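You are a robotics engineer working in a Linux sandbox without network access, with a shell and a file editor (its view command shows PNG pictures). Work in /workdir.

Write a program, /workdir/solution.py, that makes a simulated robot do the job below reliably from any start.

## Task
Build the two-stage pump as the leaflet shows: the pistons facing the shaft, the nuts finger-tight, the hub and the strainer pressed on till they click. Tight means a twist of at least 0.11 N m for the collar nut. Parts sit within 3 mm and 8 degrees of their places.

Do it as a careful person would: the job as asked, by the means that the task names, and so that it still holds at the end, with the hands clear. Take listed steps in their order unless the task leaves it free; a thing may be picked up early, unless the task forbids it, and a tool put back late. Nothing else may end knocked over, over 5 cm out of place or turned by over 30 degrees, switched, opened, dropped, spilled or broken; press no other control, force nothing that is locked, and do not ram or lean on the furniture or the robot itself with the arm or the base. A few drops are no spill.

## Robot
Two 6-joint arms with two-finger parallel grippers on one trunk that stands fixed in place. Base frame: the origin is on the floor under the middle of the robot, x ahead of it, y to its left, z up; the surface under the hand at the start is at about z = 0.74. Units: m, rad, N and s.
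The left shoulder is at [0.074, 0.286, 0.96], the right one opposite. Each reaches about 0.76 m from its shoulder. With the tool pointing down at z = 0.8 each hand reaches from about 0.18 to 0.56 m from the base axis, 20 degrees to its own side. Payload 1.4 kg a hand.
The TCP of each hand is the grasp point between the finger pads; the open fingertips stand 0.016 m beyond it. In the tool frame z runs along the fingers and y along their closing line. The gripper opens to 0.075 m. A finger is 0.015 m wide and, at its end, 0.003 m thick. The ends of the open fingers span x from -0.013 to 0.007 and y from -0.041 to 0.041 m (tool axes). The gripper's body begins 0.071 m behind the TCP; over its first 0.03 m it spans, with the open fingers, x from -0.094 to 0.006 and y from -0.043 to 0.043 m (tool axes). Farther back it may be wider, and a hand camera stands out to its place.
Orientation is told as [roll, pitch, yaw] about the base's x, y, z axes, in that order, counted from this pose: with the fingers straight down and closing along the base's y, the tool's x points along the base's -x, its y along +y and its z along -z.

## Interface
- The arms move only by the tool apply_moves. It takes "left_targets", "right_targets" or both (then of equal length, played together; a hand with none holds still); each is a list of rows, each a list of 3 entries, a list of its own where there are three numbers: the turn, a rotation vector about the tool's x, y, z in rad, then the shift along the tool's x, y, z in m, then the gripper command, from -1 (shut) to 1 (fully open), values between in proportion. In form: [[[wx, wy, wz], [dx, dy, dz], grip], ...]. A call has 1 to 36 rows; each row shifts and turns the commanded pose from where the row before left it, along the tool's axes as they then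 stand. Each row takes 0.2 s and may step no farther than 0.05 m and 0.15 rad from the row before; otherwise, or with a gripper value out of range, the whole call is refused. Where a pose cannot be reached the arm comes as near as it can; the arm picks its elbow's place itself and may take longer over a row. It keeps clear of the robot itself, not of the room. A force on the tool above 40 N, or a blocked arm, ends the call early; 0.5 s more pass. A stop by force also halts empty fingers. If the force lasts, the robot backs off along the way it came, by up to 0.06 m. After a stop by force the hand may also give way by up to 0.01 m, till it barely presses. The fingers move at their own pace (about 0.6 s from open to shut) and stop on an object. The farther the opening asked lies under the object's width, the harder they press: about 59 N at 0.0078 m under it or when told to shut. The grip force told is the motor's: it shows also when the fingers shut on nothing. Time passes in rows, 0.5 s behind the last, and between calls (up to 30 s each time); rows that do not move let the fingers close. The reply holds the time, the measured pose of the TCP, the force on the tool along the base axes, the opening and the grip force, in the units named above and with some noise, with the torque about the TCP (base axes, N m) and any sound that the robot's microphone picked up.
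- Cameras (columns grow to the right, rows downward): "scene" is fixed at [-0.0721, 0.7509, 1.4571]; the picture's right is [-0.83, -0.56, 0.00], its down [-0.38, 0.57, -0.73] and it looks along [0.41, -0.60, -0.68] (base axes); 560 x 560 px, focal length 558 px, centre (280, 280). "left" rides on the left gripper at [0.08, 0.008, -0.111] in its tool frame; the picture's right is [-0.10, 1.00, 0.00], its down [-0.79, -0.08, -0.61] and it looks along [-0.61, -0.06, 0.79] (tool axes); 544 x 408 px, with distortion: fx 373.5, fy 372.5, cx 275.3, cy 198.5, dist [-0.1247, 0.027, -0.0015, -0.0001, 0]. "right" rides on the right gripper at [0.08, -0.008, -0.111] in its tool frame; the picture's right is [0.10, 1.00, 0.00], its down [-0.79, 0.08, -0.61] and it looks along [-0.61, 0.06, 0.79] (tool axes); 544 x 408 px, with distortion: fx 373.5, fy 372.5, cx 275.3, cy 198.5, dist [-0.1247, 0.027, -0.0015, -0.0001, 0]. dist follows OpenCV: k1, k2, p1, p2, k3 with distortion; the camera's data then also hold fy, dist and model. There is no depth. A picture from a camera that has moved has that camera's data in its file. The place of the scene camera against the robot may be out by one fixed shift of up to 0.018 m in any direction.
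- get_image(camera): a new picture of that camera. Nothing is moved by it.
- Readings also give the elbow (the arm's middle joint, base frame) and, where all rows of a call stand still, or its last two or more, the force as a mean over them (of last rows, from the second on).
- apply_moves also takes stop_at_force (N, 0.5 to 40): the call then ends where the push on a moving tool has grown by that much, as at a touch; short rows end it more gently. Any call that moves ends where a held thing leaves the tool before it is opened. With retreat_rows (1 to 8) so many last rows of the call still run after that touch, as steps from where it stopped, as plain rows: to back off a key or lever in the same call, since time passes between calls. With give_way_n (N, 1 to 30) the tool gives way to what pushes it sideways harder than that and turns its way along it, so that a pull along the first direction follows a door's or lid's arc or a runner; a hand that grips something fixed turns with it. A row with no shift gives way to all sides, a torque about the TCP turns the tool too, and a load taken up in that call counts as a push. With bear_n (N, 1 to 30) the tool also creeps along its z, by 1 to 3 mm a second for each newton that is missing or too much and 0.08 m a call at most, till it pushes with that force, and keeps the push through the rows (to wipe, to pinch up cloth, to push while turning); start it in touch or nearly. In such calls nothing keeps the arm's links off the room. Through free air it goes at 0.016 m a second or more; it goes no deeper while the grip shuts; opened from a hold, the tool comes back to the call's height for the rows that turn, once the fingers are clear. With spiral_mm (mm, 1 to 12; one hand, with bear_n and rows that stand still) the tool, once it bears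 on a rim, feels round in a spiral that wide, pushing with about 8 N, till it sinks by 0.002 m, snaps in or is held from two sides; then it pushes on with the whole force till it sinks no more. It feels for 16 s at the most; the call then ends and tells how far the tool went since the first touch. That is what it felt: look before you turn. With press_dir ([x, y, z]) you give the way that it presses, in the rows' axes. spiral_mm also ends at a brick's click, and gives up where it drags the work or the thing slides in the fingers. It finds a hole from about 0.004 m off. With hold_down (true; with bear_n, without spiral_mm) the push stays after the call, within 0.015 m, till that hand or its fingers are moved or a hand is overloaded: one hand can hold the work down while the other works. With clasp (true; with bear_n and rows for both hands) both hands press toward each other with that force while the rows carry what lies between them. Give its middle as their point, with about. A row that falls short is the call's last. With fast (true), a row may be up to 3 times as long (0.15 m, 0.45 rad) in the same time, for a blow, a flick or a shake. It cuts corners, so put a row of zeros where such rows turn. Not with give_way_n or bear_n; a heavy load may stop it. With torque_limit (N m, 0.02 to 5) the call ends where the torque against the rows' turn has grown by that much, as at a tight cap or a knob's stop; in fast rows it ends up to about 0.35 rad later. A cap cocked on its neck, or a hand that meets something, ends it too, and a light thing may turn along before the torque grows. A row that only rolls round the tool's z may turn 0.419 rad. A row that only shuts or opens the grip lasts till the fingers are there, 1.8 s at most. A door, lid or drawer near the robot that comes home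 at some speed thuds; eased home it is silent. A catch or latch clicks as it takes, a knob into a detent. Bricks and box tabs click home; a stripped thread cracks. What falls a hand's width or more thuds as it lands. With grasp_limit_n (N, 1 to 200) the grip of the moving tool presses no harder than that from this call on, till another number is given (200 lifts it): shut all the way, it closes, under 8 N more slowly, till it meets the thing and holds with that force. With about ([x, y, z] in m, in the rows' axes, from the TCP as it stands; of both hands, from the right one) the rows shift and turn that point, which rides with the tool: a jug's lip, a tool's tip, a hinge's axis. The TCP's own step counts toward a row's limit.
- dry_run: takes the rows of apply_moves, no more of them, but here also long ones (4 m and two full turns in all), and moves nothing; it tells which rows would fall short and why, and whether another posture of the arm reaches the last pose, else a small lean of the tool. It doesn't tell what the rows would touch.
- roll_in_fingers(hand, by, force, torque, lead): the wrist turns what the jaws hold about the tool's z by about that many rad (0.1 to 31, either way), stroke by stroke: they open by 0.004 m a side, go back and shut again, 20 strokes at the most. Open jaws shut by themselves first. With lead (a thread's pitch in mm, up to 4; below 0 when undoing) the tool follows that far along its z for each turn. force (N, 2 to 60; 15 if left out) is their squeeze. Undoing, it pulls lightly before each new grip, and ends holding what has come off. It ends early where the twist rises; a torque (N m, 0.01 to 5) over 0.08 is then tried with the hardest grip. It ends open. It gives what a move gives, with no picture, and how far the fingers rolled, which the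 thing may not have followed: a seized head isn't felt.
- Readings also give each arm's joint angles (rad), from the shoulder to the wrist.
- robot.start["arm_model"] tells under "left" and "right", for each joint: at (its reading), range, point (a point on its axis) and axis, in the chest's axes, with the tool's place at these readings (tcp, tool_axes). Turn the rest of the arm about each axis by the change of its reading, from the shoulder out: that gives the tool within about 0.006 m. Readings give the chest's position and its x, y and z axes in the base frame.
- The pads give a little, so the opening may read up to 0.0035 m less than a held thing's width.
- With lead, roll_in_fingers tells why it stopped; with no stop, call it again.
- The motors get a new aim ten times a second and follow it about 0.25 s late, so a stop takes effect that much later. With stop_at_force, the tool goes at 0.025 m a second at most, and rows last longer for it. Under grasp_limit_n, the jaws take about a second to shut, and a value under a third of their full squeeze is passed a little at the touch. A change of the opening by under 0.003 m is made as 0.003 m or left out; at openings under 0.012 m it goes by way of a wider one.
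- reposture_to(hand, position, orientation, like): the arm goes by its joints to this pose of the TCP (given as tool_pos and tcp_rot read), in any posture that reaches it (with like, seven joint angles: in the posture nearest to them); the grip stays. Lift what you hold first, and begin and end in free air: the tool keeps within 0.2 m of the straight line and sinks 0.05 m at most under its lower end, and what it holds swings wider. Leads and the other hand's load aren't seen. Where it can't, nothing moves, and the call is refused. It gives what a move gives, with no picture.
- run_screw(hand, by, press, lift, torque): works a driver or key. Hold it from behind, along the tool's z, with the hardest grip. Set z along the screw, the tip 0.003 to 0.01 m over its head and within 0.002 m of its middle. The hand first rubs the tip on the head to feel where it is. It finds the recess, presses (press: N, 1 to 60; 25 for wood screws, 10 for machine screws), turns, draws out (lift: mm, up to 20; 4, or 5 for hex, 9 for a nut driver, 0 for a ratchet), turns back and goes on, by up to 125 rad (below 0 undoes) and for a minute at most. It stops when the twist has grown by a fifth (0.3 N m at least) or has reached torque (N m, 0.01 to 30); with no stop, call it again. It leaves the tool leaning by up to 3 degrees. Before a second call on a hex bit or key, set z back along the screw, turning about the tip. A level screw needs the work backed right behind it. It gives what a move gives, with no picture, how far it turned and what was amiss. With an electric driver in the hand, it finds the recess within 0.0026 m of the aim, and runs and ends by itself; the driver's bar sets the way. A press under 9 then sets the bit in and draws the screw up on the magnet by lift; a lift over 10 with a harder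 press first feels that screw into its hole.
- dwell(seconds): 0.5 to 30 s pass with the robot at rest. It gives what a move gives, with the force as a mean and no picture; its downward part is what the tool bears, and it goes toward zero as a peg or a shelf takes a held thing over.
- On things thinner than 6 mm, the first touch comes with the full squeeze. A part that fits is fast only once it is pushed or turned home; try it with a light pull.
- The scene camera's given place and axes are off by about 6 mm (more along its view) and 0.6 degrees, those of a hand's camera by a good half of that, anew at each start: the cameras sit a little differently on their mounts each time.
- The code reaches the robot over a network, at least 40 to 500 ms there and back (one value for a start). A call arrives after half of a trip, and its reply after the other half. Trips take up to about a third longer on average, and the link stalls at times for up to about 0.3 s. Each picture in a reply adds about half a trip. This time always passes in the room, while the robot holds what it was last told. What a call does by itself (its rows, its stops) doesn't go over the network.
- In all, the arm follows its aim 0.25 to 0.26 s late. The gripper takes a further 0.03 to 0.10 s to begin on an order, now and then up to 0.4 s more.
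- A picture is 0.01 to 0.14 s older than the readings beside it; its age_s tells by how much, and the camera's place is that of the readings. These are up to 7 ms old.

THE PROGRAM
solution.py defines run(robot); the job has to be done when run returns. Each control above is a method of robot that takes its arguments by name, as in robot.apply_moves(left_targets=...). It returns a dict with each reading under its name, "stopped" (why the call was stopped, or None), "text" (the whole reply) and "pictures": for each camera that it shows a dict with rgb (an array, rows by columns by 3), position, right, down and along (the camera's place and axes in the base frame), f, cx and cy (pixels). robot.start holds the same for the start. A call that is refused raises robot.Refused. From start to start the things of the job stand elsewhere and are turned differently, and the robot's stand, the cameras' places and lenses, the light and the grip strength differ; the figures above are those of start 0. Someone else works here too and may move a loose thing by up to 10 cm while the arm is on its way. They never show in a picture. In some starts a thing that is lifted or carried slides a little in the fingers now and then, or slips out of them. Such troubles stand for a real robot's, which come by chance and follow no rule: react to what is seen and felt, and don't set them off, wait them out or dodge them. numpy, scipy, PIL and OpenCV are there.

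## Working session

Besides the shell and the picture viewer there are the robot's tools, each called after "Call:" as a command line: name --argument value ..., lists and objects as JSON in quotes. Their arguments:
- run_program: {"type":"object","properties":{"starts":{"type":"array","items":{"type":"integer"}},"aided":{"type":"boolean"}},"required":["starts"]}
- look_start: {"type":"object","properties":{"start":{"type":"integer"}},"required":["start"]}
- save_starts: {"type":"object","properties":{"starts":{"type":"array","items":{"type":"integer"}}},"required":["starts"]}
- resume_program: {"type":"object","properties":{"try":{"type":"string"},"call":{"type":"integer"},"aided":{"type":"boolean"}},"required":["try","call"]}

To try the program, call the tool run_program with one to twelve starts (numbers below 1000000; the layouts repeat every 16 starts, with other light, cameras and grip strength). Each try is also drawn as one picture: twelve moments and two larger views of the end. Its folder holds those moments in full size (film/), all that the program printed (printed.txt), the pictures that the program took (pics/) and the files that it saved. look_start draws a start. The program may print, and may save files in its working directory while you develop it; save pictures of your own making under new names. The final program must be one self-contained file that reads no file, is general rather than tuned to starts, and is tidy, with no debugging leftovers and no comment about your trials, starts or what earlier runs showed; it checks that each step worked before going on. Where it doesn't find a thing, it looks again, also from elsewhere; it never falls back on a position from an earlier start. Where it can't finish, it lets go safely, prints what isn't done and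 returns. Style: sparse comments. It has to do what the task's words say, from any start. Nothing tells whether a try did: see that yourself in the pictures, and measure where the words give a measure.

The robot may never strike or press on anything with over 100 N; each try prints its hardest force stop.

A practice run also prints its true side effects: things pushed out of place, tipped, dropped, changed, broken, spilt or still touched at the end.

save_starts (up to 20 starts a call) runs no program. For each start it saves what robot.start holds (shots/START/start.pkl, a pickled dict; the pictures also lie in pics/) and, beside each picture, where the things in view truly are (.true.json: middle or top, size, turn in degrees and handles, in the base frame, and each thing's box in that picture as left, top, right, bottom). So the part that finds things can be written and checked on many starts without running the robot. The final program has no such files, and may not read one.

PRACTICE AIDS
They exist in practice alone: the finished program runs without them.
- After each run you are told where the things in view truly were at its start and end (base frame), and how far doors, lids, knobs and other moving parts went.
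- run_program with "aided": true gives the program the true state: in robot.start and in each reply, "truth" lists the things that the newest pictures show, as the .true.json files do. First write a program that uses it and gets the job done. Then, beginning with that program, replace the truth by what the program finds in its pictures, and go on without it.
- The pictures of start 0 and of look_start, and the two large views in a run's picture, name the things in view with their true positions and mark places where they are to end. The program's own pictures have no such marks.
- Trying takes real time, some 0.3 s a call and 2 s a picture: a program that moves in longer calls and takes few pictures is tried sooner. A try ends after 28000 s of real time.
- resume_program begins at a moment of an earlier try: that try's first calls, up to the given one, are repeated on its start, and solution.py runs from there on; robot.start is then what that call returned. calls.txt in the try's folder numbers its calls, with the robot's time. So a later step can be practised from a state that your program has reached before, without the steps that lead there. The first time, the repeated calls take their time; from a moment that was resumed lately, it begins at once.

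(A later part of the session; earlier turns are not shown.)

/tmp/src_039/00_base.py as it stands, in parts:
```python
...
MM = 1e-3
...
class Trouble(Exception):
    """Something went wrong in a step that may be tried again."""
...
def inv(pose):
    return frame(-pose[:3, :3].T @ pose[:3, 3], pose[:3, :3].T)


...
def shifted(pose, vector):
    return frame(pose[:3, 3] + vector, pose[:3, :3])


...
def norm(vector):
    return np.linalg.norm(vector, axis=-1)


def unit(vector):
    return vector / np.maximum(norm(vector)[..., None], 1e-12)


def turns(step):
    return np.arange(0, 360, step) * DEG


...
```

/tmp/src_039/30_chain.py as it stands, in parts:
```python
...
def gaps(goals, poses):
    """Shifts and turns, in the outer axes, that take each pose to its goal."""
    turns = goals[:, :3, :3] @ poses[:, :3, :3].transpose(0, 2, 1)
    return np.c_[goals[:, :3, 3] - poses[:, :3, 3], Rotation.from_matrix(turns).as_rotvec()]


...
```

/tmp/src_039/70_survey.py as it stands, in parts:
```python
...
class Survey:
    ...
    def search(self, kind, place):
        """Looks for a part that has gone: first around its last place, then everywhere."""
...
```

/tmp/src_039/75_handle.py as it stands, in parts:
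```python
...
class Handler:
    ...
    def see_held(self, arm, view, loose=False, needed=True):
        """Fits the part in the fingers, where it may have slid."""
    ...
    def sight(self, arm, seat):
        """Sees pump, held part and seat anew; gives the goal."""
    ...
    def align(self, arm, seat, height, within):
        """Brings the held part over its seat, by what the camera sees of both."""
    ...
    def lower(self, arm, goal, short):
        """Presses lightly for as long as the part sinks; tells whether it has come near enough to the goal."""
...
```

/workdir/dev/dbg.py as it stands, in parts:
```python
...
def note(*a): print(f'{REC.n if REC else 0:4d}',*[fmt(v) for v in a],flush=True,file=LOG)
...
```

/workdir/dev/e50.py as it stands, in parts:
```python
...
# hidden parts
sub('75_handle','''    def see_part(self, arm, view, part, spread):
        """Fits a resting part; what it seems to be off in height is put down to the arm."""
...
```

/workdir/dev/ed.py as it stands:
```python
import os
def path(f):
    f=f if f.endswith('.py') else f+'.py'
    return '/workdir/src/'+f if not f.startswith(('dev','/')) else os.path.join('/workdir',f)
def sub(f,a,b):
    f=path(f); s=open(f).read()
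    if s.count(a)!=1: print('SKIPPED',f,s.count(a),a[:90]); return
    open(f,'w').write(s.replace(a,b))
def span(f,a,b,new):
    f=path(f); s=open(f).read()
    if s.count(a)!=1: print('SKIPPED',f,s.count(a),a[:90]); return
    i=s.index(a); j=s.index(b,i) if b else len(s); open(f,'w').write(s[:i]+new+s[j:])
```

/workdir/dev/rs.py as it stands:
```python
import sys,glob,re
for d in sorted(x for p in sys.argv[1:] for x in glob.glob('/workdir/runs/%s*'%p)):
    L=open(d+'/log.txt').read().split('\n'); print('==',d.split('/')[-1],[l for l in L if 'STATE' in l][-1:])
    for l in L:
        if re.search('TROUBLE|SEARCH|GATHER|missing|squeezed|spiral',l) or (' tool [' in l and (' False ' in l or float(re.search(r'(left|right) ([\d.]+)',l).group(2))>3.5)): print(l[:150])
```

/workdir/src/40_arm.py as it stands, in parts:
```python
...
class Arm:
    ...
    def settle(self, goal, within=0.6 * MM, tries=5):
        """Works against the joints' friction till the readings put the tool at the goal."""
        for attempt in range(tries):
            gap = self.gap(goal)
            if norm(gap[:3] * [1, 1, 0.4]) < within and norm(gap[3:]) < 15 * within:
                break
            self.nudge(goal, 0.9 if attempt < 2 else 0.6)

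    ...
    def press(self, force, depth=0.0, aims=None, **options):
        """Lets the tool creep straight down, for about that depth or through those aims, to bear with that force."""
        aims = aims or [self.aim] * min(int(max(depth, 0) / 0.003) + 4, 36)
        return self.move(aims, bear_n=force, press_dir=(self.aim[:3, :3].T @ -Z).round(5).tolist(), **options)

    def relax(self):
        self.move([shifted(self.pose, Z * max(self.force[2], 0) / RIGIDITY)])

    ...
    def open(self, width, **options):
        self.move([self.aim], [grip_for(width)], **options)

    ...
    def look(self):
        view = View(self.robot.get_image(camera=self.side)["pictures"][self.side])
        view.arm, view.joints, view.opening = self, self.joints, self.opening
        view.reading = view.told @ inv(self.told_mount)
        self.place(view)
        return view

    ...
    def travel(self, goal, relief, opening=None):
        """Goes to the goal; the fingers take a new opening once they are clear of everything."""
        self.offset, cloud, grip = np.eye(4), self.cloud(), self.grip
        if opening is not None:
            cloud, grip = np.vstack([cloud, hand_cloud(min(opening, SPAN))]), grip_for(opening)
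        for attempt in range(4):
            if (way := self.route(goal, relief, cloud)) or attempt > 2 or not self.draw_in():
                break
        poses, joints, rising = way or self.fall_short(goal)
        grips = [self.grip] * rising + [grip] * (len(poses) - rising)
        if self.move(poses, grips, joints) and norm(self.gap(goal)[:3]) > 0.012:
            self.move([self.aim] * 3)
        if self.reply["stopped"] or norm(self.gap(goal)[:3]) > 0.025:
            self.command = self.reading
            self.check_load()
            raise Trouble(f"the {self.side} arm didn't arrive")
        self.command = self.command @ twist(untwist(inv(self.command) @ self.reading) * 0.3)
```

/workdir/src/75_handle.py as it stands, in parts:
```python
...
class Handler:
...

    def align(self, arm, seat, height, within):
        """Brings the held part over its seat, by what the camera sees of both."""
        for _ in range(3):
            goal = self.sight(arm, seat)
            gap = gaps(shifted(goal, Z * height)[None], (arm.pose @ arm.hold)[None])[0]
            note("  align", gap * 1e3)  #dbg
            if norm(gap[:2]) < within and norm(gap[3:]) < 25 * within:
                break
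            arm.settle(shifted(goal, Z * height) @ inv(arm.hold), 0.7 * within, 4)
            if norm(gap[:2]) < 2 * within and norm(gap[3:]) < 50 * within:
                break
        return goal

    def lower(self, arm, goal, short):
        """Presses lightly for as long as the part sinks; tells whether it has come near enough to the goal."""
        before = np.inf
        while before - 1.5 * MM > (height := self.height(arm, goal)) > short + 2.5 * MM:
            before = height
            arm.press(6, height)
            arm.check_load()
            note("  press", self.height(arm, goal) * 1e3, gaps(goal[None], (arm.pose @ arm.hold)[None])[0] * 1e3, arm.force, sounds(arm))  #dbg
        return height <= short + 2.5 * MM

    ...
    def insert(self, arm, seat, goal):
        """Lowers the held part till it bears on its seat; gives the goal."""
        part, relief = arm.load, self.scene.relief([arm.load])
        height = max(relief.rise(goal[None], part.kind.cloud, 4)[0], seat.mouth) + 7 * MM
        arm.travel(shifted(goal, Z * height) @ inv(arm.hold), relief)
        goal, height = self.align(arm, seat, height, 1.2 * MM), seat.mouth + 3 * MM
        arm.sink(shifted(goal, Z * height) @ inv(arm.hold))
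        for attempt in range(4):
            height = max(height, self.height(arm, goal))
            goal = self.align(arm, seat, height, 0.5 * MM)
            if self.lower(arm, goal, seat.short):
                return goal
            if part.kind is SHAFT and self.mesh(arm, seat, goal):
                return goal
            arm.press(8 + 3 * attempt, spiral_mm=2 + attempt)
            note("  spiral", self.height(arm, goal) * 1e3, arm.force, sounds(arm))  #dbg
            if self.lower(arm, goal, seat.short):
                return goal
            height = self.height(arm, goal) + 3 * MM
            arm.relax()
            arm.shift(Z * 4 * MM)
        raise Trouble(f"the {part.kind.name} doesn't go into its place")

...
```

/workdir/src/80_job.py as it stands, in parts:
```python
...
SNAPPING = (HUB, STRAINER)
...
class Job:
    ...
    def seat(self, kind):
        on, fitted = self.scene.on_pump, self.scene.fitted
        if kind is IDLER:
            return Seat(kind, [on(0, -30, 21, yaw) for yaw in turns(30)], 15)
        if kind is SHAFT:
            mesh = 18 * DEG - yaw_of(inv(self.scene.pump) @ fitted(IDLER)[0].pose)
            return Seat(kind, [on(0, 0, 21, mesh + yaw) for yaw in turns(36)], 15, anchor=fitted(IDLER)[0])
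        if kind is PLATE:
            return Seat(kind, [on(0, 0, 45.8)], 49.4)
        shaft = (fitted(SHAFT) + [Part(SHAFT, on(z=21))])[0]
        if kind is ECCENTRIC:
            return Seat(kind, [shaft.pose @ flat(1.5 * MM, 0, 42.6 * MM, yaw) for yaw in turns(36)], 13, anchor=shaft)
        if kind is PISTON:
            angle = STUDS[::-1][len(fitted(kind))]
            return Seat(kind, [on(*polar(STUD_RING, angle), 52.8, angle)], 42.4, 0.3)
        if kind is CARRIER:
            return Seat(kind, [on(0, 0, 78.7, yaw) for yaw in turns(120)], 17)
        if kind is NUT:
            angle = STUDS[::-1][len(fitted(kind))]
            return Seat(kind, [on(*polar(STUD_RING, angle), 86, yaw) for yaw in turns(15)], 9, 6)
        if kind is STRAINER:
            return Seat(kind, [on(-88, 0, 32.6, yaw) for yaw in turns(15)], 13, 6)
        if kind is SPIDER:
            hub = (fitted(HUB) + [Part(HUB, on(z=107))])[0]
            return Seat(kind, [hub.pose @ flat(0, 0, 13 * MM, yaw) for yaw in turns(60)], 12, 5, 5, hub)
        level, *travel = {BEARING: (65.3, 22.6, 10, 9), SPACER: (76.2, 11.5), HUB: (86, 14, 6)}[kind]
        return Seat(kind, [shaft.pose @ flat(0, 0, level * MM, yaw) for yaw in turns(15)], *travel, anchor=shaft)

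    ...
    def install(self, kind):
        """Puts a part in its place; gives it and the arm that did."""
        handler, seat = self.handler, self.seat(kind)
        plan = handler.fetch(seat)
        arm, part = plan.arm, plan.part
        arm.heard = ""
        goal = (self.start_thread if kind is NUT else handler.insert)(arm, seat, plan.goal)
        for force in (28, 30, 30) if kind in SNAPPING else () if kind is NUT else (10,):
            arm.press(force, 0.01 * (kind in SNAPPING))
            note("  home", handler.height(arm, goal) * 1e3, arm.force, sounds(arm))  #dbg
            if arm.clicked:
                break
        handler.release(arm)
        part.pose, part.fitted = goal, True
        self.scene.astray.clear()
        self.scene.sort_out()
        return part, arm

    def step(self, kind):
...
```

```bash
cd /workdir/dev && cat > e1.py <<'E'
from ed import *
span('75_handle','    def align(self','    def lower(','''    def align(self, arm, seat, offset, within):
        """Brings the held part to that offset from its seat, by what the camera sees of both."""
        for _ in range(3):
            goal = self.sight(arm, seat)
            gap = gaps(shifted(goal, offset)[None], (arm.pose @ arm.hold)[None])[0]
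            note("  align", gap * 1e3)  #dbg
            if norm(gap[:2]) < within and norm(gap[3:]) < 25 * within:
                break
            arm.settle(shifted(goal, offset) @ inv(arm.hold), 0.7 * within, 4)
            if norm(gap[:2]) < 2 * within and norm(gap[3:]) < 50 * within:
                break
        return goal

''')
sub('75_handle','''        """Lowers the held part till it bears on its seat; gives the goal."""''','''        """Lowers the held part till it bears on its seat; gives the goal. The camera judges its own distance
        least well, so later tries aim a little ahead or short."""''')
sub('75_handle','self.align(arm, seat, height, 1.2 * MM), seat','self.align(arm, seat, Z * height, 1.2 * MM), seat')
sub('75_handle','''        for attempt in range(4):
            height = max(height, self.height(arm, goal))
            goal = self.align(arm, seat, height, 0.5 * MM)
''','''        ahead = unit((goal - arm.pose @ arm.mount)[:3, 3] * [1, 1, 0])
        for attempt, beyond in enumerate((0, 0, 1.2, -1.2, 2.4, -2.4)):
            height = max(height, self.height(arm, goal))
            goal = self.align(arm, seat, Z * height + ahead * beyond * MM, 0.5 * MM)
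''')
sub('75_handle','arm.press(8 + 3 * attempt, spiral_mm=2 + attempt)','arm.press(8 + 3 * (attempt % 3), spiral_mm=2 + min(attempt, 3))')
sub('80_job','for yaw in turns(15)], 13, 6)','for yaw in turns(15)], 13, 4)')
sub('80_job','''            if arm.clicked:
                break
''','''            if arm.clicked:
                break
        if kind in SNAPPING and not arm.clicked:
            arm.relax()
            handler.see_held(arm, arm.look(), loose=True)
            if handler.height(arm, goal) > 7 * MM:
                raise Trouble(f"the {kind.name} stands on the rim of its place")
''')
E
python e1.py; cd ..; grep -n "align(" src/*; python dev/vv.py 039_start43 676 686 688 690 693 698 -n 3 -s 1.2
```

```text
src/75_handle.py:276:    def align(self, arm, seat, offset, within):
src/75_handle.py:314:        goal, height = self.align(arm, seat, Z * height, 1.2 * MM), seat.mouth + 3 * MM
src/75_handle.py:319:            goal = self.align(arm, seat, Z * height + ahead * beyond * MM, 0.5 * MM)
12
```

View /workdir/tmp/v.png

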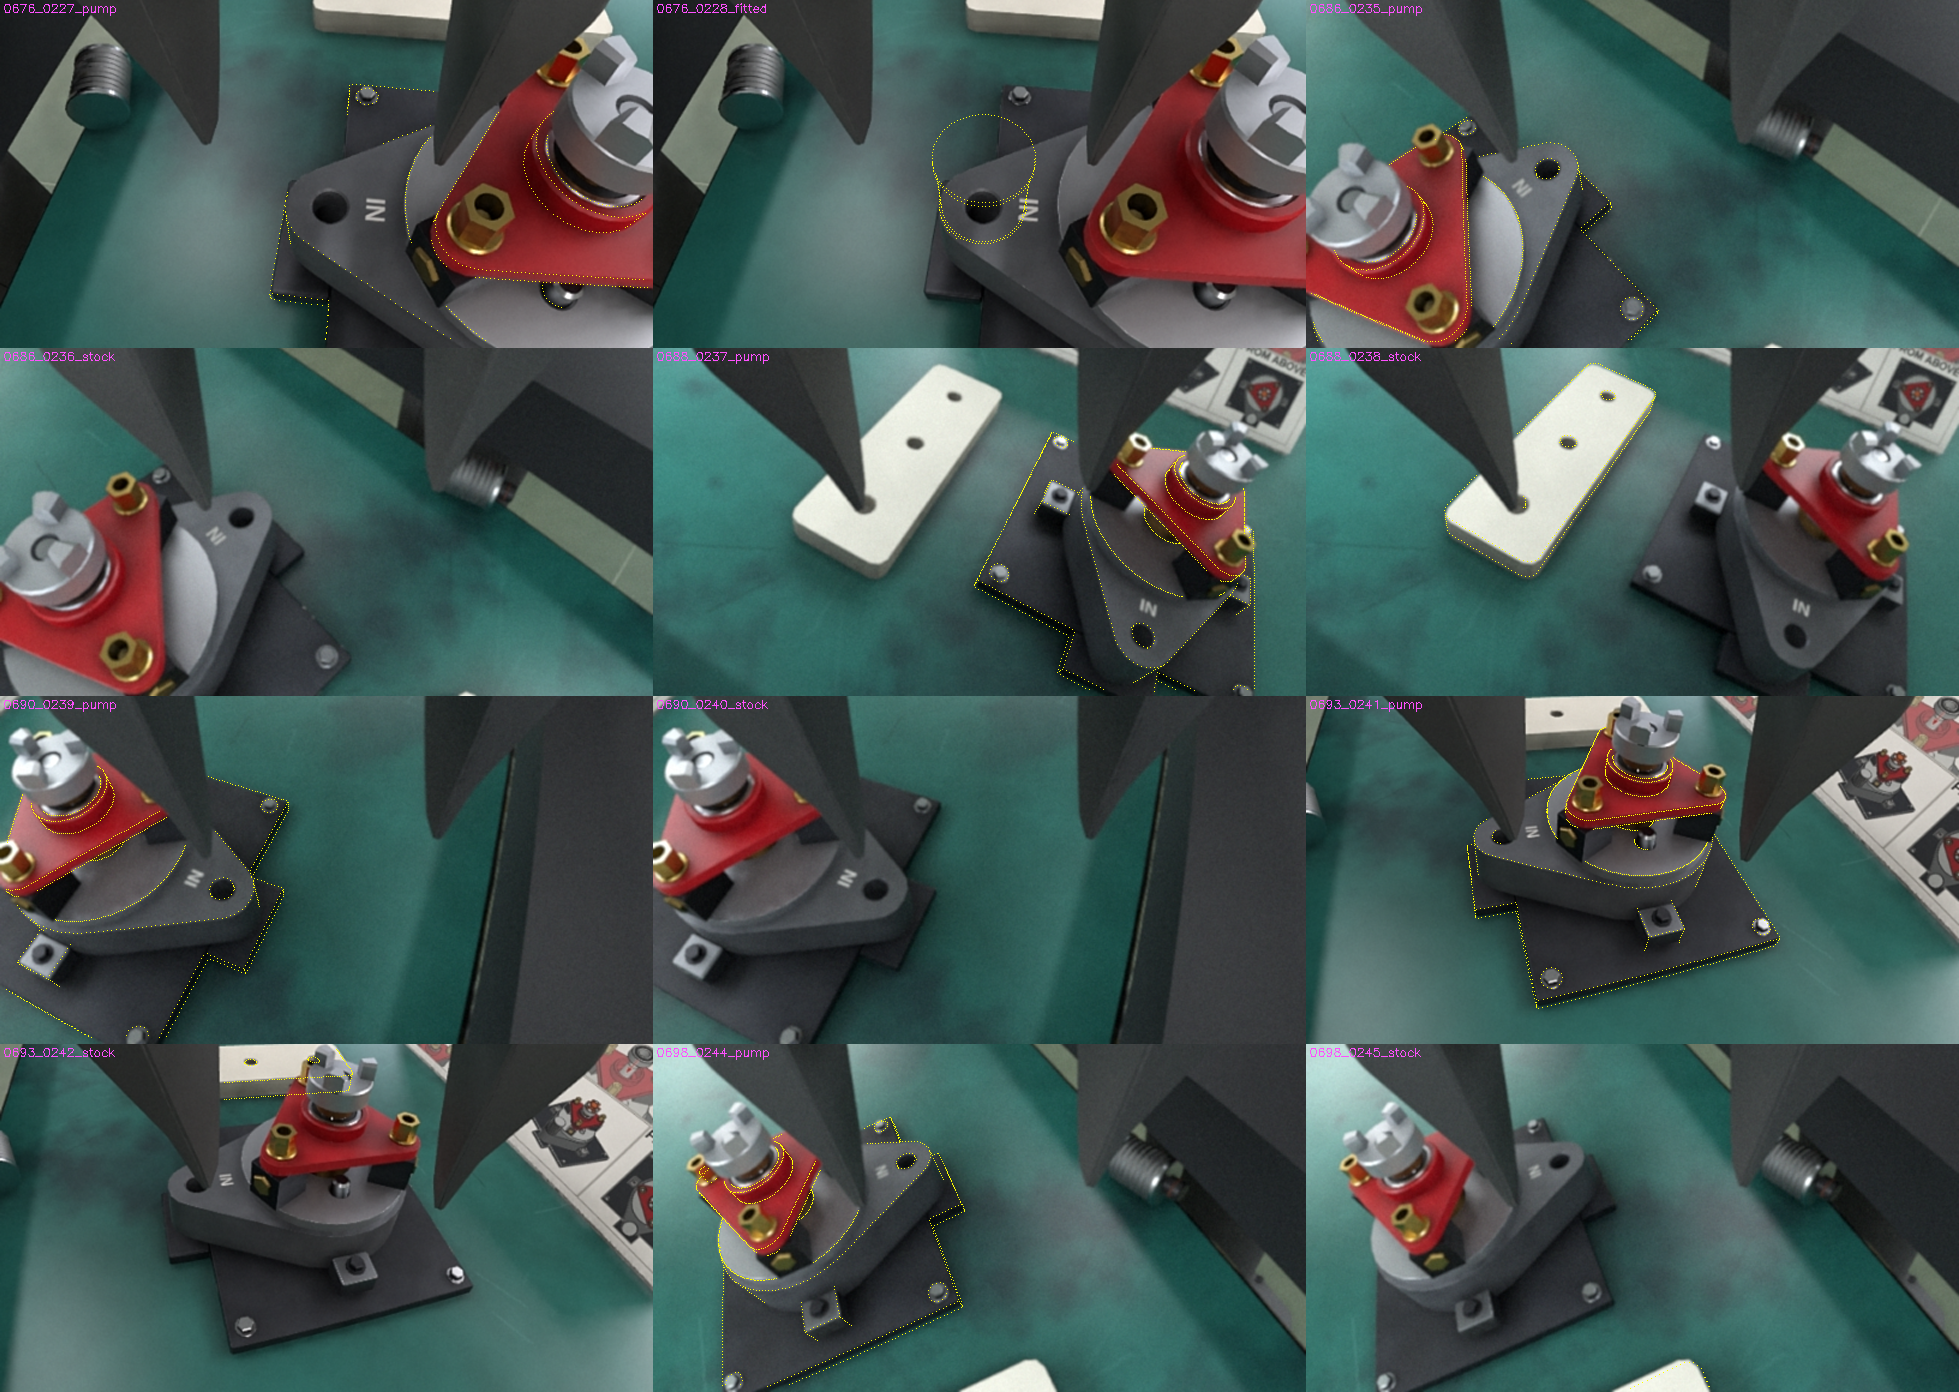

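```bash
cd /workdir && python dev/rs.py 039_ | cut -c1-200 | head -70; awk '/STATE 15 /{f=1} f' runs/039_start45/log.txt | cut -c1-170
```

```text
== 039_start33 [' 782 STATE 16 real 2416 s sim 1.78e+03']
  75 missing drive shaft
 125 SEARCH drive shaft [0.482 0.053 0.800]
 279   spiral 0.505 [-0.3 1.3 2.1] the right tool went since the first touch: [-0.0015, -0.0012, -0.0408]
 351 SEARCH bearing carrier [0.486 0.393 0.750]
 663 TROUBLE the coupling hub has slipped out 
 664 SEARCH coupling hub [0.498 0.009 0.860]
== 039_start34 [' 977 STATE 16 real 2525 s sim 1.88e+03']
  71 missing drive shaft
 105 missing drive shaft
 267   spiral -1.44 [-1.500 0.800 0.900] the left tool went since the first touch: [0.0012, -0.0007, -0.0413]
 307 piston element right 2.62 False tool [-0.000 -0.000] [0.440 -0.379 0.753] 24
 317 TROUBLE the piston element has slipped out 
 318 SEARCH piston element [0.327 -0.106 0.774]
 559   spiral 8.36 [-4.6 2.1 12.2] the right tool went since the first touch: [0.0001, 0.0001, -0.0001]
 588   spiral 9.11 [-6.4 -3.1 8.8] the right tool went since the first touch: [0.0001, 0.0001, -0.0002]
 598   spiral 9.58 [-4.9 0.0 6.5] the right tool went since the first touch: [0.0, -0.0003, 0.0001]
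 619   spiral 7.57 [0.4 2.5 8.7] the right tool went since the first touch: [-0.0002, 0.0, -0.0013]
 628 TROUBLE the nut doesn't take the thread 
 808 TROUBLE the suction strainer has slipped out 
 809 SEARCH suction strainer [0.315 0.260 0.807]
 813 suction strainer left 10.9 False tool [-29.9 -9.7] [0.298 0.274 0.757] 35
 825 TROUBLE the suction strainer has slipped out 
 826 SEARCH suction strainer [0.416 0.366 0.791]
 850 suction strainer left 19.3 False tool [4.0 3.2] [0.428 0.362 0.757] 35
 854 TROUBLE the suction strainer isn't where it was 
 854 suction strainer left 20.1 False tool [4.0 -0.4] [0.429 0.360 0.759] 35
 872 suction strainer right 8.11 False tool [32.0 0.4] [0.281 -0.019 0.758] 35
== 039_start36 [' 764 STATE 16 real 1874 s sim 1.22e+03']
 301 TROUBLE the right arm can't reach there 
 308 piston element right 2.59 False tool [-0.000 -0.000] [0.441 -0.320 0.753] 24
 632   spiral -1.87 [1.3 1.3 11.5] the right tool went since the first touch: [-0.0001, 0.0001, 0.0002]
 681 suction strainer right 5.49 False tool [0.0 -26.0] [0.534 0.024 0.776] 35
 692   squeezed 34.8
 749   spiral 3.82 [0.6 -0.7 9.7] the right tool went since the first touch: [0.0, 0.0026, -0.0045]
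== 039_start38 [' 577 STATE 10 real 1563 s sim 1.15e+03']
  72 missing drive shaft suction strainer
 242 piston element right 3.97 False tool [0.000 0.000] [0.406 -0.346 0.753] 24
 342 piston element right 3.54 False tool [7.0 -0.0] [0.537 -0.382 0.753] 24
 400   spiral -1.07 [2.3 -1.6 3.1] the left tool went since the first touch: [0.0002, -0.0016, -0.0412]
 577 collar nut right 3.76 True tool [31.2 0.0] [0.552 -0.206 0.748] 13
 624 TROUBLE the right arm can't reach there 
 624 TROUBLE the right arm can't reach there 
 624 TROUBLE the right arm can't reach there 
 624 TROUBLE the right arm can't reach there 
 624 TROUBLE the right arm can't reach there 
 624 TROUBLE the right arm can't reach there 
 624 TROUBLE the right arm can't reach there 
 624 TROUBLE the right arm can't reach there 
== 039_start41 [' 768 STATE 16 real 2134 s sim 1.5e+03']
  68 GATHER suction strainer
  68 drive shaft left 7.98 False tool [0.000 0.000] [0.281 0.180 0.790] 15
  88 suction strainer left 10.2 False tool [-35.3 -1.3] [0.323 0.156 0.760] 35
 289 piston element right 2.55 False tool [-0.000 -0.000] [0.425 -0.250 0.753] 24
 487 collar nut right 4.78 True tool [31.2 0.0] [0.541 0.000 0.748] 13
== 039_start43 [' 609 STATE 14 real 1762 s sim 1.24e+03']
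  73 missing collar nut
 110 drive shaft right 9.57 False tool [36.8 -1.7] [0.450 -0.178 0.752] 15
 269   spiral 41.3 [-0.3 0.4 8.8] the right tool went since the first touch: [0.0, 0.0, -0.0001]
 321 SEARCH bearing carrier [0.402 0.426 0.750]
 325 SEARCH bearing carrier [0.409 0.353 0.750]
 639   spiral 8.85 [-1.5 1.8 11.0] the right tool went since the first touch: [0.0002, 0.0002, 0.0]
 660   spiral 8.21 [1.1 -0.2 6.3] the right tool went since the first touch: [-0.0004, 0.0003, -0.0001]
 682 SEARCH suction strainer [0.313 0.002 0.799]
 788 TROUBLE the suction strainer isn't in its place 
 788 suction strainer right 8.31 False tool [41.2 -1.6] [0.708 -0.077 0.760] 35
 790 SEARCH suction strainer [0.708 -0.077 0.760]
 806 suction strainer right 2.4 False tool [2.7 47.1] [0.674 0.047 0.763] 35
 808 suction strainer right 9.31 False tool [45.1 1.5] [0.673 0.060 0.758] 35
 810 SEARCH suction strainer [0.673 0.060 0.758]
 800 STATE 15 real 2056 s sim 1.3e+03
 800 drive spider right 2.15 True tool [19.6 0.0] [0.349 -0.231 0.746] 40
 802   seen drive spider [2.3 -3.0 0.0 0.0 0.0 -1.9]
 804   part 0.622 0.594 365 [-0.699 -0.555 -0.012 -0.000 -0.000 0.258]
 807   closed 36.7 40 0 [0.0 -0.7 -0.3 1.9 4.8 6.1] [-0.300 -0.300 0.400]
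 809   squash 0.458 0.601 0.583
 809   held 0.601 306 [1.0 0.2 -0.5 0.4 0.5 -5.0] slid 0.614 wide 0.618 [1.9 0.3 -1.2 1.0 -3.8 -5.2]
 811   pump 0.609 539 [0.6 0.1 0.1 -5.1 4.4 -1.4] [0.3 0.2 0.3 1.9 2.6 2.9]
 811   squash 0.445 0.563 0.51
 811   held 0.563 308 [0.318 0.007 -0.197 0.433 -1.128 -0.233] slid 0.567 wide 0.567 [0.7 0.0 -0.5 1.2 -3.4 -0.2]
 811   fitted coupling hub 0.541 193 [-0.0 -0.1 0.1 -4.5 -2.7 -2.5] [0.8 0.1 108.1 5.3 -13.7 1364.6]
 811   align [0.5 0.2 2.7 -1.1 -3.0 -7.5]
 813   pump 0.605 550 [-0.1 0.2 0.0 -2.6 2.0 0.7] [0.3 0.2 0.3 1.9 2.7 2.9]
 813   squash 0.434 0.549 0.49
 813   held 0.549 307 [0.194 -0.005 -0.131 0.548 -0.604 1.119] slid 0.55 wide 0.549 [0.4 0.0 -0.3 1.2 -1.6 1.4]
 813   fitted coupling hub 0.521 191 [0.0 -0.0 0.0 -3.2 -2.5 2.1] [0.8 0.1 108.2 4.3 -18.0 1366.6]
 813   align [0.2 -0.1 0.7 -1.2 -6.0 -2.0]
 814   press 3.36 [-2.3 -1.5 -3.0 -4.2 4.7 -0.3] [-1.9 -1.9 3.5] 
 815   home 2.98 [-0.2 -0.4 10.7] 
 820   pump 0.588 502 [1.0 -0.0 -0.1 -6.4 3.3 -3.3] [0.3 0.2 0.3 2.2 2.8 3.5]
 824   pushed -0.594 [-0.3 -1.2 14.3] 
 828   pump 0.597 525 [0.2 0.9 0.7 -3.7 2.8 0.4] [0.3 0.2 0.3 2.2 2.7 3.3]
 828   fitted drive spider 0.583 299 [-0.3 -0.5 0.8 4.4 -4.1 -6.3] [1.3 0.1 122.0 0.7 -17.8 2407.6]
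 828 STATE 16 real 2111 s sim 1.34e+03
```

```bash
cd /workdir && awk '$1>=530 && $1<=665' runs/039_start34/log.txt | grep -v " pump " | cut -c1-150
```

```text
 532   held 0.574 77.6 [-0.0 -0.1 0.0 0.1 3.6 -0.2] slid 0.578 wide 0.586 [0.0 -0.1 -0.1 0.3 12.4 -0.7]
 532   align [0.8 0.1 1.9 2.4 2.1 -3.0]
 537   press 8.66 [-0.1 1.6 -7.9 2.8 13.6 6.0] [-2.1 1.1 7.9] 
 538   press 8.28 [-0.0 1.6 -7.7 2.8 13.6 6.1] [-3.0 -1.0 6.3] 
 540   tug 0.96 [-2.5 -5.3 -2.0] 12
 541   tug 1.93 [-0.9 -1.9 -0.2] 12
 542   tug 4.56 [2.1 2.0 0.6] 12
 544   held 0.584 87.7 [0.0 0.0 0.0 0.2 -2.9 -1.2] slid 0.585 wide 0.592 [-0.0 0.0 0.3 9.0 -8.7 -6.2]
 546   held 0.575 86.6 [0.0 -0.0 0.1 0.2 -2.2 1.5] slid 0.576 wide 0.578 [-0.1 -0.1 0.4 0.6 -7.0 3.9]
 546   align [0.3 -0.3 1.8 -1.3 1.4 0.1]
 552   held 0.567 77.8 [-0.0 -0.0 0.0 0.1 3.5 -1.8] slid 0.568 wide 0.573 [0.0 -0.0 -0.2 0.1 12.1 -5.7]
 552   align [0.8 -0.1 2.2 4.1 0.4 2.6]
 557   press 9.1 [0.2 1.4 -8.4 1.9 11.6 -1.9] [-0.9 2.5 6.9] 
 558   press 8.99 [0.2 1.4 -8.4 1.9 11.5 -1.8] [-2.0 2.6 5.8] 
 559   spiral 8.36 [-4.6 2.1 12.2] the right tool went since the first touch: [0.0001, 0.0001, -0.0001]
 561   tug 1.74 [-3.4 -1.3 -0.2] 12
 562   tug 3.43 [2.3 3.8 0.6] 12
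 563   tug 4.27 [-0.900 -0.100 0.000] 12
 565   held 0.543 86.5 [0.1 0.0 0.1 0.2 -4.4 0.3] slid 0.541 wide 0.566 [0.0 0.0 0.6 6.8 -14.0 4.1]
 567   held 0.524 87.6 [0.005 0.035 -0.010 0.293 -0.191 -1.357] slid 0.525 wide 0.517 [0.0 0.0 -0.0 0.7 -1.2 -4.4]
 567   align [-1.1 2.2 2.4 1.9 5.6 4.5]
 570   held 0.511 86.6 [0.0 -0.0 -0.0 0.2 -0.5 -2.0] slid 0.512 wide 0.517 [0.0 -0.1 0.0 0.4 -1.1 -5.9]
 570   align [-1.0 0.6 0.2 4.3 -0.6 1.4]
 577   held 0.53 86.6 [-0.1 -0.0 0.2 0.3 2.7 0.7] slid 0.534 wide 0.534 [-0.1 -0.1 0.6 0.7 4.7 4.0]
 577   align [1.0 0.3 1.2 1.9 1.1 -3.5]
 582   held 0.547 86.6 [-0.008 -0.033 0.187 0.008 -0.167 0.850] slid 0.553 wide 0.554 [-0.1 -0.1 1.0 -0.0 -3.8 4.0]
 582   align [0.4 -0.8 -0.1 -0.2 -2.4 -0.8]
 587   press 10.1 [-0.3 1.1 -9.5 3.2 13.3 -1.7] [-0.5 1.3 5.9] 
 588   spiral 9.11 [-6.4 -3.1 8.8] the right tool went since the first touch: [0.0001, 0.0001, -0.0002]
 589   press 9.7 [-0.8 1.6 -8.8 5.4 15.4 4.3] [-3.4 1.2 8.7] 
 592   held 0.529 86.6 [0.1 0.0 0.0 0.2 -2.9 -2.9] slid 0.543 wide 0.537 [0.5 -0.0 0.1 0.1 -89.4 -6.1]
 592   align [-0.1 0.3 2.0 7.6 14.1 3.5]
 597   press 9.93 [-0.2 0.8 -9.5 0.1 9.2 -2.9] [-4.0 0.2 4.0] 
 598   spiral 9.58 [-4.9 0.0 6.5] the right tool went since the first touch: [0.0, -0.0003, 0.0001]
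 599   press 9.96 [-0.5 1.8 -9.0 -13.8 17.9 -7.9] [-2.6 3.2 9.1] 
 602   held 0.542 85.7 [0.0 -0.0 -0.0 0.2 -1.6 -2.4] slid 0.56 wide 0.562 [0.1 -0.0 -0.4 0.3 -1.0 -8.9]
 602   align [-0.0 0.1 2.8 -33.4 16.2 -16.0]
 607   held 0.542 85.4 [-0.0 0.0 -0.1 0.1 -3.1 -0.0] slid 0.543 wide 0.544 [-0.1 -0.0 0.2 0.3 -11.2 1.5]
 607   align [-1.1 3.1 1.7 1.8 0.3 7.7]
 612   held 0.554 85.4 [0.010 0.022 -0.110 0.092 -1.116 -0.177] slid 0.564 wide 0.567 [0.0 0.0 -0.4 0.2 -2.3 -1.0]
 612   align [-1.2 1.0 -0.3 1.9 2.1 -0.9]
 617   press 9.19 [-1.1 2.3 -8.5 8.2 15.4 5.9] [-0.3 1.2 6.7] 
 618   press 8.66 [-1.1 2.2 -8.0 8.6 17.3 6.0] [-2.5 -1.1 6.4] 
 619   spiral 7.57 [0.4 2.5 8.7] the right tool went since the first touch: [-0.0002, 0.0, -0.0013]
 621   slid 6.99 [0.3 1.1 -6.3 16.3 58.5 10.5] [-3.3 -3.2 6.9]
 623   tug 0.783 [-0.6 -4.6 -1.8] 12
 624   tug 1.53 [2.9 2.6 -0.2] 12
 625   tug 2.14 [1.8 1.3 -3.2] 12
 626   tug 4.65 [5.9 2.5 0.4] 12
 628   held 0.579 89.4 [-0.3 0.0 -0.1 0.2 -4.7 0.1] slid 0.58 wide 0.587 [-0.4 0.1 0.1 10.2 -14.6 1.2]
 628 TROUBLE the nut doesn't take the thread 
 630   held 0.618 88.5 [0.0 -0.0 0.1 0.0 -1.9 0.9] slid 0.618 wide 0.619 [-0.0 -0.0 0.5 0.0 -6.3 3.6]
 634   down 1.44
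 637 collar nut left 1.24 True tool [19.6 -0.0] [0.378 -0.142 0.748] 13
 640   seen coupling hub collar nut drive spider [3.5 1.1 0.0 -0.0 -0.0 12.9]
 642   part 0.594 0.538 133 [1.148 1.043 -0.353 -0.000 0.000 0.572]
 650   closed 12.2 13 0 [-1.4 -0.9 -1.2 0.6 -2.0 -0.3] [1.3 -2.3 -0.1]
 652   held 0.624 84.6 [-0.2 -0.2 -0.4 -0.1 -2.1 0.4] slid 0.627 wide 0.634 [-0.1 -0.2 -0.5 -0.3 -14.0 1.3]
 654   held 0.578 84.4 [0.1 -0.1 -0.0 -0.1 -1.6 6.1] slid 0.58 wide 0.578 [0.1 -0.1 -0.0 -0.2 -10.3 14.4]
 654   align [2.0 -0.3 2.0 7.4 7.3 -25.4]
 662   held 0.55 85.3 [0.0 -0.0 -0.0 0.1 -1.0 5.6] slid 0.55 wide 0.555 [0.0 0.0 -0.0 0.2 -6.6 13.6]
 662   align [0.133 0.430 0.319 0.524 -0.311 -1.165]
 663   press 5.29 [-1.0 1.3 -4.8 4.9 7.5 -1.0] [0.4 0.8 5.2] 
```

```bash
cd /workdir && cat > dev/t60.py <<'E'
import glob,re,numpy as np
LIM={'idler':5,'shaft':5,'plate':5,'eccentric':5,'piston':2.8,'carrier':5,'nut':8,'bearing':12.5,'spacer':5,'hub':8.5,'strainer':6.5,'spider':7.5}
names='idler shaft plate eccentric piston piston piston carrier nut nut nut bearing spacer hub strainer spider'.split()
for run in sorted(glob.glob('/workdir/runs/03[4589]_*')):
    step=0; prev=None; seq=[]
    for l in open(run+'/log.txt'):
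        m=re.search(r'STATE (\d+) ',l)
        if m:
            if any(not s.endswith('ok') for s in seq) and names[step] not in('shaft',): print(run[14:],names[step],' | '.join(seq))
            step=int(m[1]); seq=[]
        m=re.match(r'\s*\d+\s+align \[(\S+) (\S+)',l)
        if m: prev=True
        m=re.match(r'\s*\d+\s+press (\S+) \[(\S+) (\S+)',l)
        if m and prev and step<16:
            prev=None; seq.append('%s %s h%.0f %s'%(m[2],m[3],float(m[1]),'ok' if float(m[1])<LIM[names[step]] else ''))
E
python dev/t60.py | cut -c1-230
```

```text
034_start17 piston 1.0 0.7 h40 
034_start17 spider 0.6 -1.3 h8 
034_start18 idler 2.1 -1.0 h15  | 0.2 1.1 h2 ok
034_start18 piston 0.7 -0.5 h40 
034_start18 strainer 0.1 0.5 h8 
034_start18 spider 0.3 1.1 h10 
034_start20 piston -0.7 -0.6 h40  | 1.5 1.0 h-2 ok
034_start21 bearing 0.6 1.3 h21 
034_start21 spacer -0.1 -0.7 h7 
035_start27 strainer -0.1 -0.2 h7 
035_start27 spider 0.1 0.4 h9 
035_start29 eccentric 0.8 0.0 h12 
035_start32 spacer -0.8 -0.7 h9 
035_start32 spider 0.9 -0.2 h9 
035_start35 strainer 0.9 -1.4 h12  | -0.4 -2.7 h10  | -0.3 -1.9 h11  | 0.2 -1.1 h12 
035_start42 piston 1.5 -0.1 h39 
035_start42 nut 1.2 -0.5 h8 
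035_start42 spider -0.3 -1.0 h10 
038_start37 piston -1.3 -0.8 h41 
038_start39 piston 0.3 2.1 h40 
038_start39 piston 2.6 1.8 h41  | -1.0 1.5 h0 ok
038_start39 spacer -1.4 -0.6 h8 
038_start40 piston 2.3 -1.2 h41  | 0.8 0.6 h1 ok
038_start40 strainer -0.9 0.5 h12  | 1.1 -0.0 h6 ok
038_start44 eccentric 1.7 1.4 h12 
038_start44 spacer -1.3 -1.2 h5 
038_start44 spider -0.9 -0.9 h9 
038_start46 piston 1.3 2.2 h41 
038_start46 piston 0.4 -0.2 h40 
038_start46 spider -0.6 0.1 h8 
038_start47 idler -6.5 3.9 h14  | -0.9 0.6 h-1 ok
038_start47 spider -0.5 -1.0 h8 
039_start33 piston -2.1 0.1 h41 
039_start33 spider 0.8 0.9 h8 
039_start34 plate 1.5 1.5 h9 
039_start34 piston 1.1 -0.8 h40 
039_start34 nut -0.1 1.6 h9  | 0.2 1.4 h9  | -0.3 1.1 h10  | -0.2 0.8 h10  | -1.1 2.3 h9  | -1.0 1.3 h5 ok
039_start36 spacer 0.1 -0.3 h8 
039_start36 spider 0.5 -0.3 h10 
039_start38 piston 1.1 -0.4 h40 
039_start38 piston 1.2 -0.3 h40 
039_start43 piston 1.6 0.6 h41  | 0.5 -0.8 h2 ok
039_start45 piston 0.3 -1.8 h40 
039_start48 piston 0.9 -1.0 h41  | -0.1 -0.4 h40  | -0.9 -0.0 h40  | 1.1 -0.5 h40 
039_start48 strainer -1.2 0.2 h11  | 1.8 0.2 h1 ok
039_start51 piston 0.7 1.4 h42 
039_start51 piston 1.7 1.5 h42  | -0.1 0.7 h42  | 1.2 1.1 h42  | -0.8 0.4 h2 ok
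039_start58 strainer -0.4 0.9 h11  | 1.6 -0.1 h2 ok
039_start58 spider -1.5 -0.9 h9 
```

```bash
cd /workdir/dev && cat > e1.py <<'E'
from ed import *
sub('75_handle','''        """Lowers the held part till it bears on its seat; gives the goal. The camera judges its own distance
        least well, so later tries aim a little ahead or short."""''','''        """Lowers the held part till it bears on its seat; gives the goal. Later tries allow for the hand's drift
        on its way down, and aim a little long or short, as the camera judges distance least well."""''')
sub('75_handle','''        ahead = unit((goal - arm.pose @ arm.mount)[:3, 3] * [1, 1, 0])
        for attempt, beyond in enumerate((0, 0, 1.2, -1.2, 2.4, -2.4)):
            height = max(height, self.height(arm, goal))
            goal = self.align(arm, seat, Z * height + ahead * beyond * MM, 0.5 * MM)
            if self.lower(arm, goal, seat.short):
                return goal
''','''        ahead, drift = unit((goal - arm.pose @ arm.mount)[:3, 3] * [1, 1, 0]), np.zeros(3)
        for attempt, beyond in enumerate(np.array([0, 0, 1.2, -1.2, 2.4, -2.4]) * MM):
            height = max(height, self.height(arm, goal))
            goal = self.align(arm, seat, Z * height + ahead * beyond - drift, 0.5 * MM)
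            if self.lower(arm, goal, seat.short):
                return goal
            miss = (arm.pose @ arm.hold - goal)[:3, 3] * [1, 1, 0] - ahead * beyond
            drift += 0.7 * miss * (norm(miss) < 3.5 * MM)
''')
E
python e1.py; cd ..; grep -n -B14 -A6 "fingers miss" runs/039_start48/log.txt | grep -v " pump " | cut -c1-160;  grep -B22 -A22 "isn't tight" runs/039_start45/log.txt | grep -v " pump " | cut -c1-160
```

```text
295- 486   pull -0.556 119 13.2 [0.140 -0.050 0.040] [-3.7 1.4 0.1] None 
296- 488   pull -0.671 119 12.8 [-0.250 -0.330 0.020] [-5.1 1.8 -0.2] None 
297- 490   pull -0.84 118 12 [0.030 0.110 0.160] [-1.000 -0.300 -0.100] None 
298- 492   pull -1.79 2.81 12 [-0.040 -0.100 -0.070] [-3.0 1.4 -3.5] stopped in row 4 (left hand): the torque grew by the amount asked; the commanded pose is no
299- 493   pull 2.81 6.15 12 [-0.010 0.050 -0.100] [-1.7 1.2 -2.6] stopped in row 4 (left hand): the torque grew by the amount asked; the commanded pose is now 
301- 495   fitted collar nut 0.711 107 [0.0 0.0 -1.2 0.0 0.0 -385.3] [40.6 -23.6 86.6 0.0 -0.0 -2185.6]
302- 496   tight True 0.364
303- 496 STATE 9 real 1458 s sim 1.03e+03
304- 496 collar nut right 1.06 True tool [13.9 0.0] [0.409 -0.250 0.748] 13
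305- 499   seen collar nut [-0.7 4.5 -0.0 0.0 -0.0 -72.3]
306- 501   part 0.59 0.583 137 [-0.034 0.792 1.012 0.000 -0.000 0.001]
307- 506   closed 16.4 13 0 [-0.8 -0.7 -1.7 -3.4 1.8 2.0] [0.600 -0.600 -0.200]
308- 508 views 1 0.00417 0
309: 510 TROUBLE the fingers miss the collar nut 
310- 510 collar nut right 1.06 True tool [13.9 0.0] [0.402 -0.246 0.748] 13
311- 512   seen shaft bearing collar nut bronze spacer [5.1 1.0 -0.0 -0.0 -0.0 -28.2]
312- 514   part 0.56 0.536 138 [0.4 -0.8 0.5 -0.0 -0.0 6.1]
313- 523   closed 0 13 0 [1.3 -0.3 -0.1 2.3 0.8 2.3] [0.700 0.500 -0.800]
314- 525 views 1 0 0
315: 527 TROUBLE the fingers miss the collar nut 
316- 527 collar nut right 1.13 True tool [13.9 0.0] [0.408 -0.245 0.748] 13
317- 529   seen shaft bearing [-2.6 0.7 0.0 0.0 0.0 0.0]
318- 529 SEARCH collar nut [0.405 -0.245 0.748]
319- 529 views 4 0 0
320- 533 collar nut right 1.21 True tool [13.9 0.0] [0.285 -0.241 0.748] 13
321- 535   seen collar nut [4.1 2.8 -0.0 0.0 -0.0 -174.7]
 576   fitted collar nut 0.629 131 [-0.1 0.0 -2.6 -0.0 -0.0 -16.9] [0.1 46.6 88.6 0.0 -0.0 2113.8]
 576   spun 1.8 [0.8 0.7 1.7] 998
 577   pull 0 119 12.1 [-0.110 -0.240 0.030] [-4.2 2.0 -0.8] None 
 579   pull -0.769 119 12.1 [-0.030 -0.060 0.000] [-0.8 -2.1 0.4] None 
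 581   pull -0.682 119 12.1 [-0.030 0.050 0.030] [-2.4 0.2 2.4] None 
 583   pull -1.05 59.2 12.1 [0.060 -0.140 -0.060] [0.3 -0.3 2.4] stopped in row 10 (left hand): the torque grew by the amount asked; the commanded pose is now t
 584   pull 59.2 117 13.9 [-0.020 -0.050 0.430] [-4.3 -0.1 -0.4] None 
 586   pull -2.97 117 13.9 [0.030 0.010 0.400] [-2.5 0.0 -0.3] None 
 588   pull -3.42 117 13.7 [-0.030 0.030 0.430] [-3.5 -0.3 1.0] None 
 590   pull -3.46 116 13.7 [0.020 -0.110 0.460] [-2.4 -0.1 0.5] None 
 592   pull -3.55 -1.99 13.9 [-0.010 0.010 -0.220] [-1.8 1.3 0.2] stopped in row 3 (left hand): the torque grew by the amount asked; the commanded pose is now t
 593   pull -1.99 116 13.7 [0.070 0.080 0.420] [-2.9 0.4 -0.6] None 
 595   pull -4.33 117 0 [0.010 0.000 -0.010] [-1.500 0.500 -1.100] stopped in row 17 (left hand): the held thing left the tool; the commanded pose is now the me
 597   pull -2.61 56.3 0 [-0.030 -0.020 0.000] [-0.100 0.300 0.000] stopped in row 9 (left hand): the held thing left the tool; the commanded pose is now the me
 598   pull 56.3 120 0 [0.000 -0.030 0.030] [3.2 -0.9 2.8] None 
 600   pull 0.0547 120 0 [0.040 -0.030 -0.020] [1.2 1.6 0.2] None 
 602   pull -0.179 120 0 [0.040 -0.070 0.020] [-1.6 2.4 0.6] None 
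 604   pull -0.0927 120 0 [0.000 -0.040 0.010] [-1.500 1.000 0.800] None 
 606   pull 0.288 120 0 [-0.010 -0.030 -0.010] [-0.7 2.1 1.9] None 
 609   fitted collar nut 0.672 111 [0.0 -0.0 -1.1 -0.0 -0.0 -533.8] [0.1 46.6 87.3 0.0 -0.0 1580.0]
 610   tight False 0.503
 610 TROUBLE the nut isn't tight on the carrier 
 612   fitted collar nut 0.697 111 [-0.1 -0.0 -0.2 -0.0 -0.0 -4.7] [0.2 46.6 87.2 0.0 -0.0 1575.3]
 612 spanner left 1.22 120 pitch 13.9
 614   fitted collar nut 0.665 117 [0.1 -0.0 -0.2 -0.0 0.0 -21.7] [0.2 46.7 87.0 0.0 -0.0 1553.5]
 619   first 0.117 0.841
 620   pull 30 32.3 12.1 [0.050 -0.100 -0.030] [-1.8 0.7 -0.4] stopped in row 3 (left hand): the torque grew by the amount asked; the commanded pose is now the 
 621   pull 32.3 33.2 12.1 [0.140 0.040 0.050] [-1.7 2.3 0.1] stopped in row 3 (left hand): the torque grew by the amount asked; the commanded pose is now the m
 623   fitted collar nut 0.682 110 [-0.1 -0.0 0.2 -0.0 0.0 -11.8] [0.2 46.6 87.1 0.0 -0.0 1541.7]
 624   tight True 0.291
 624 STATE 11 real 1699 s sim 1.11e+03
 624 shaft bearing right 0.894 True tool [19.6 -0.0] [0.422 -0.194 0.745] 35
 627   seen shaft bearing coupling hub suction strainer [4.3 2.5 -0.0 0.0 -0.0 -0.0]
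 629   part 0.662 0.631 192 [-0.409 0.644 -0.008 0.000 -0.000 -0.000]
 636   closed 32.8 35 0 [1.4 -0.1 -0.4 -1.0 2.4 -0.2] [0.000 -0.200 0.100]
 638   held 0.69 156 [-0.3 0.1 0.4 0.9 -4.5 -0.0] slid 0.697 wide 0.703 [-0.2 0.1 0.2 2.3 -21.9 -0.0]
 640   held 0.64 157 [-0.5 0.1 0.1 0.1 -12.7 -0.0] slid 0.64 wide 0.652 [-0.1 0.1 -0.3 -0.1 -24.5 -0.0]
 640   fitted drive shaft 0.524 52.8 [-0.1 0.0 -0.0 -3.4 -7.3 -3.3] [0.1 0.1 21.2 2.8 4.0 1874.3]
 640   align [3.5 0.3 5.5 7.8 5.5 -5.4]
```

```bash
cd /workdir && python dev/vv.py 039_start48 499:stock 501 510:stock 512:stock 514 527:stock -n 3 -s 1.2; grep -A1 -E "^(50[2-7]|51[5-9]|52[0-4]) " runs/039_start48/mycalls.txt | grep -v "^--" | cut -c1-230 | grep -v lead
```

```text
6
502 apply_moves right rows 1 {} cpu 0.03 wall 0.68 sim 1.6 | [0.4078, -0.2408, 0.7728] [-2.3, -0.3, 1.3] [0.0, 0.02, -0.02] op 0.0218 |  
503 apply_moves right rows 1 {} cpu 0.00 wall 0.95 sim 1.1 | [0.4096, -0.2401, 0.7743] [-1.0, 0.0, -1.2] [0.0, -0.03, -0.02] op 0.0218 |  
504 apply_moves right rows 2 {'stop_at_force': 7} cpu 0.01 wall 0.92 sim 1.4 | [0.4077, -0.2402, 0.7617] [-0.3, -1.1, 0.6] [0.04, 0.05, 0.03] op 0.0218 |  
505 apply_moves right rows 1 {'stop_at_force': 7} cpu 0.00 wall 0.69 sim 1.1 | [0.4085, -0.2397, 0.7595] [0.4, 0.2, 0.6] [0.02, 0.03, -0.01] op 0.0218 |  
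506 apply_moves right rows 1 {} cpu 0.01 wall 0.89 sim 1.3 | [0.408, -0.2395, 0.7586] [0.6, -0.6, -0.2] [0.0, 0.03, -0.02] op 0.0164 |  
507 apply_moves right rows 1 {} cpu 0.00 wall 1.04 sim 1.2 | [0.4094, -0.2393, 0.7598] [-0.7, -0.5, 0.0] [0.0, -0.01, 0.02] op 0.0224 |  
515 apply_moves right rows 1 {} cpu 0.02 wall 0.93 sim 1.7 | [0.4075, -0.2399, 0.7721] [1.1, 0.1, -1.4] [0.03, -0.02, 0.04] op 0.0224 |  
516 apply_moves right rows 1 {} cpu 0.00 wall 0.70 sim 1.0 | [0.4101, -0.2396, 0.7745] [-2.2, -0.1, -0.2] [0.01, -0.03, 0.0] op 0.0224 |  
517 apply_moves right rows 1 {} cpu 0.00 wall 0.69 sim 1.0 | [0.4097, -0.2401, 0.7744] [0.9, -0.1, 0.1] [0.03, 0.0, 0.02] op 0.0224 |  
518 apply_moves right rows 2 {'stop_at_force': 7} cpu 0.00 wall 1.05 sim 1.5 | [0.4071, -0.2402, 0.7611] [-0.2, 0.1, 0.4] [-0.02, 0.03, -0.03] op 0.0224 |  
519 apply_moves right rows 1 {'stop_at_force': 7} cpu 0.00 wall 0.77 sim 1.0 | [0.4068, -0.2393, 0.7586] [-1.7, -0.5, 0.7] [0.04, 0.01, 0.01] op 0.0224 |  
520 apply_moves right rows 1 {'stop_at_force': 7} cpu 0.00 wall 0.74 sim 1.1 | [0.4097, -0.2392, 0.759] [-1.5, -0.4, 1.0] [0.0, 0.02, 0.0] op 0.0224 |  
521 apply_moves right rows 1 {'stop_at_force': 7} cpu 0.00 wall 0.72 sim 1.0 | [0.4082, -0.2401, 0.7586] [1.0, -0.4, -0.5] [-0.05, -0.02, -0.05] op 0.0224 |  
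522 apply_moves right rows 1 {'stop_at_force': 7} cpu 0.00 wall 0.75 sim 1.1 | [0.4094, -0.2395, 0.7598] [0.3, 0.7, -0.6] [-0.01, 0.02, 0.0] op 0.0224 |  
523 apply_moves right rows 1 {} cpu 0.00 wall 1.03 sim 1.3 | [0.4096, -0.2393, 0.76] [0.7, 0.5, -0.8] [-0.01, 0.01, 0.01] op 0.0 |  
524 apply_moves right rows 1 {} cpu 0.00 wall 0.90 sim 1.3 | [0.4096, -0.2392, 0.7601] [0.8, 0.2, -0.9] [-0.01, -0.04, 0.0] op 0.022 |  
```

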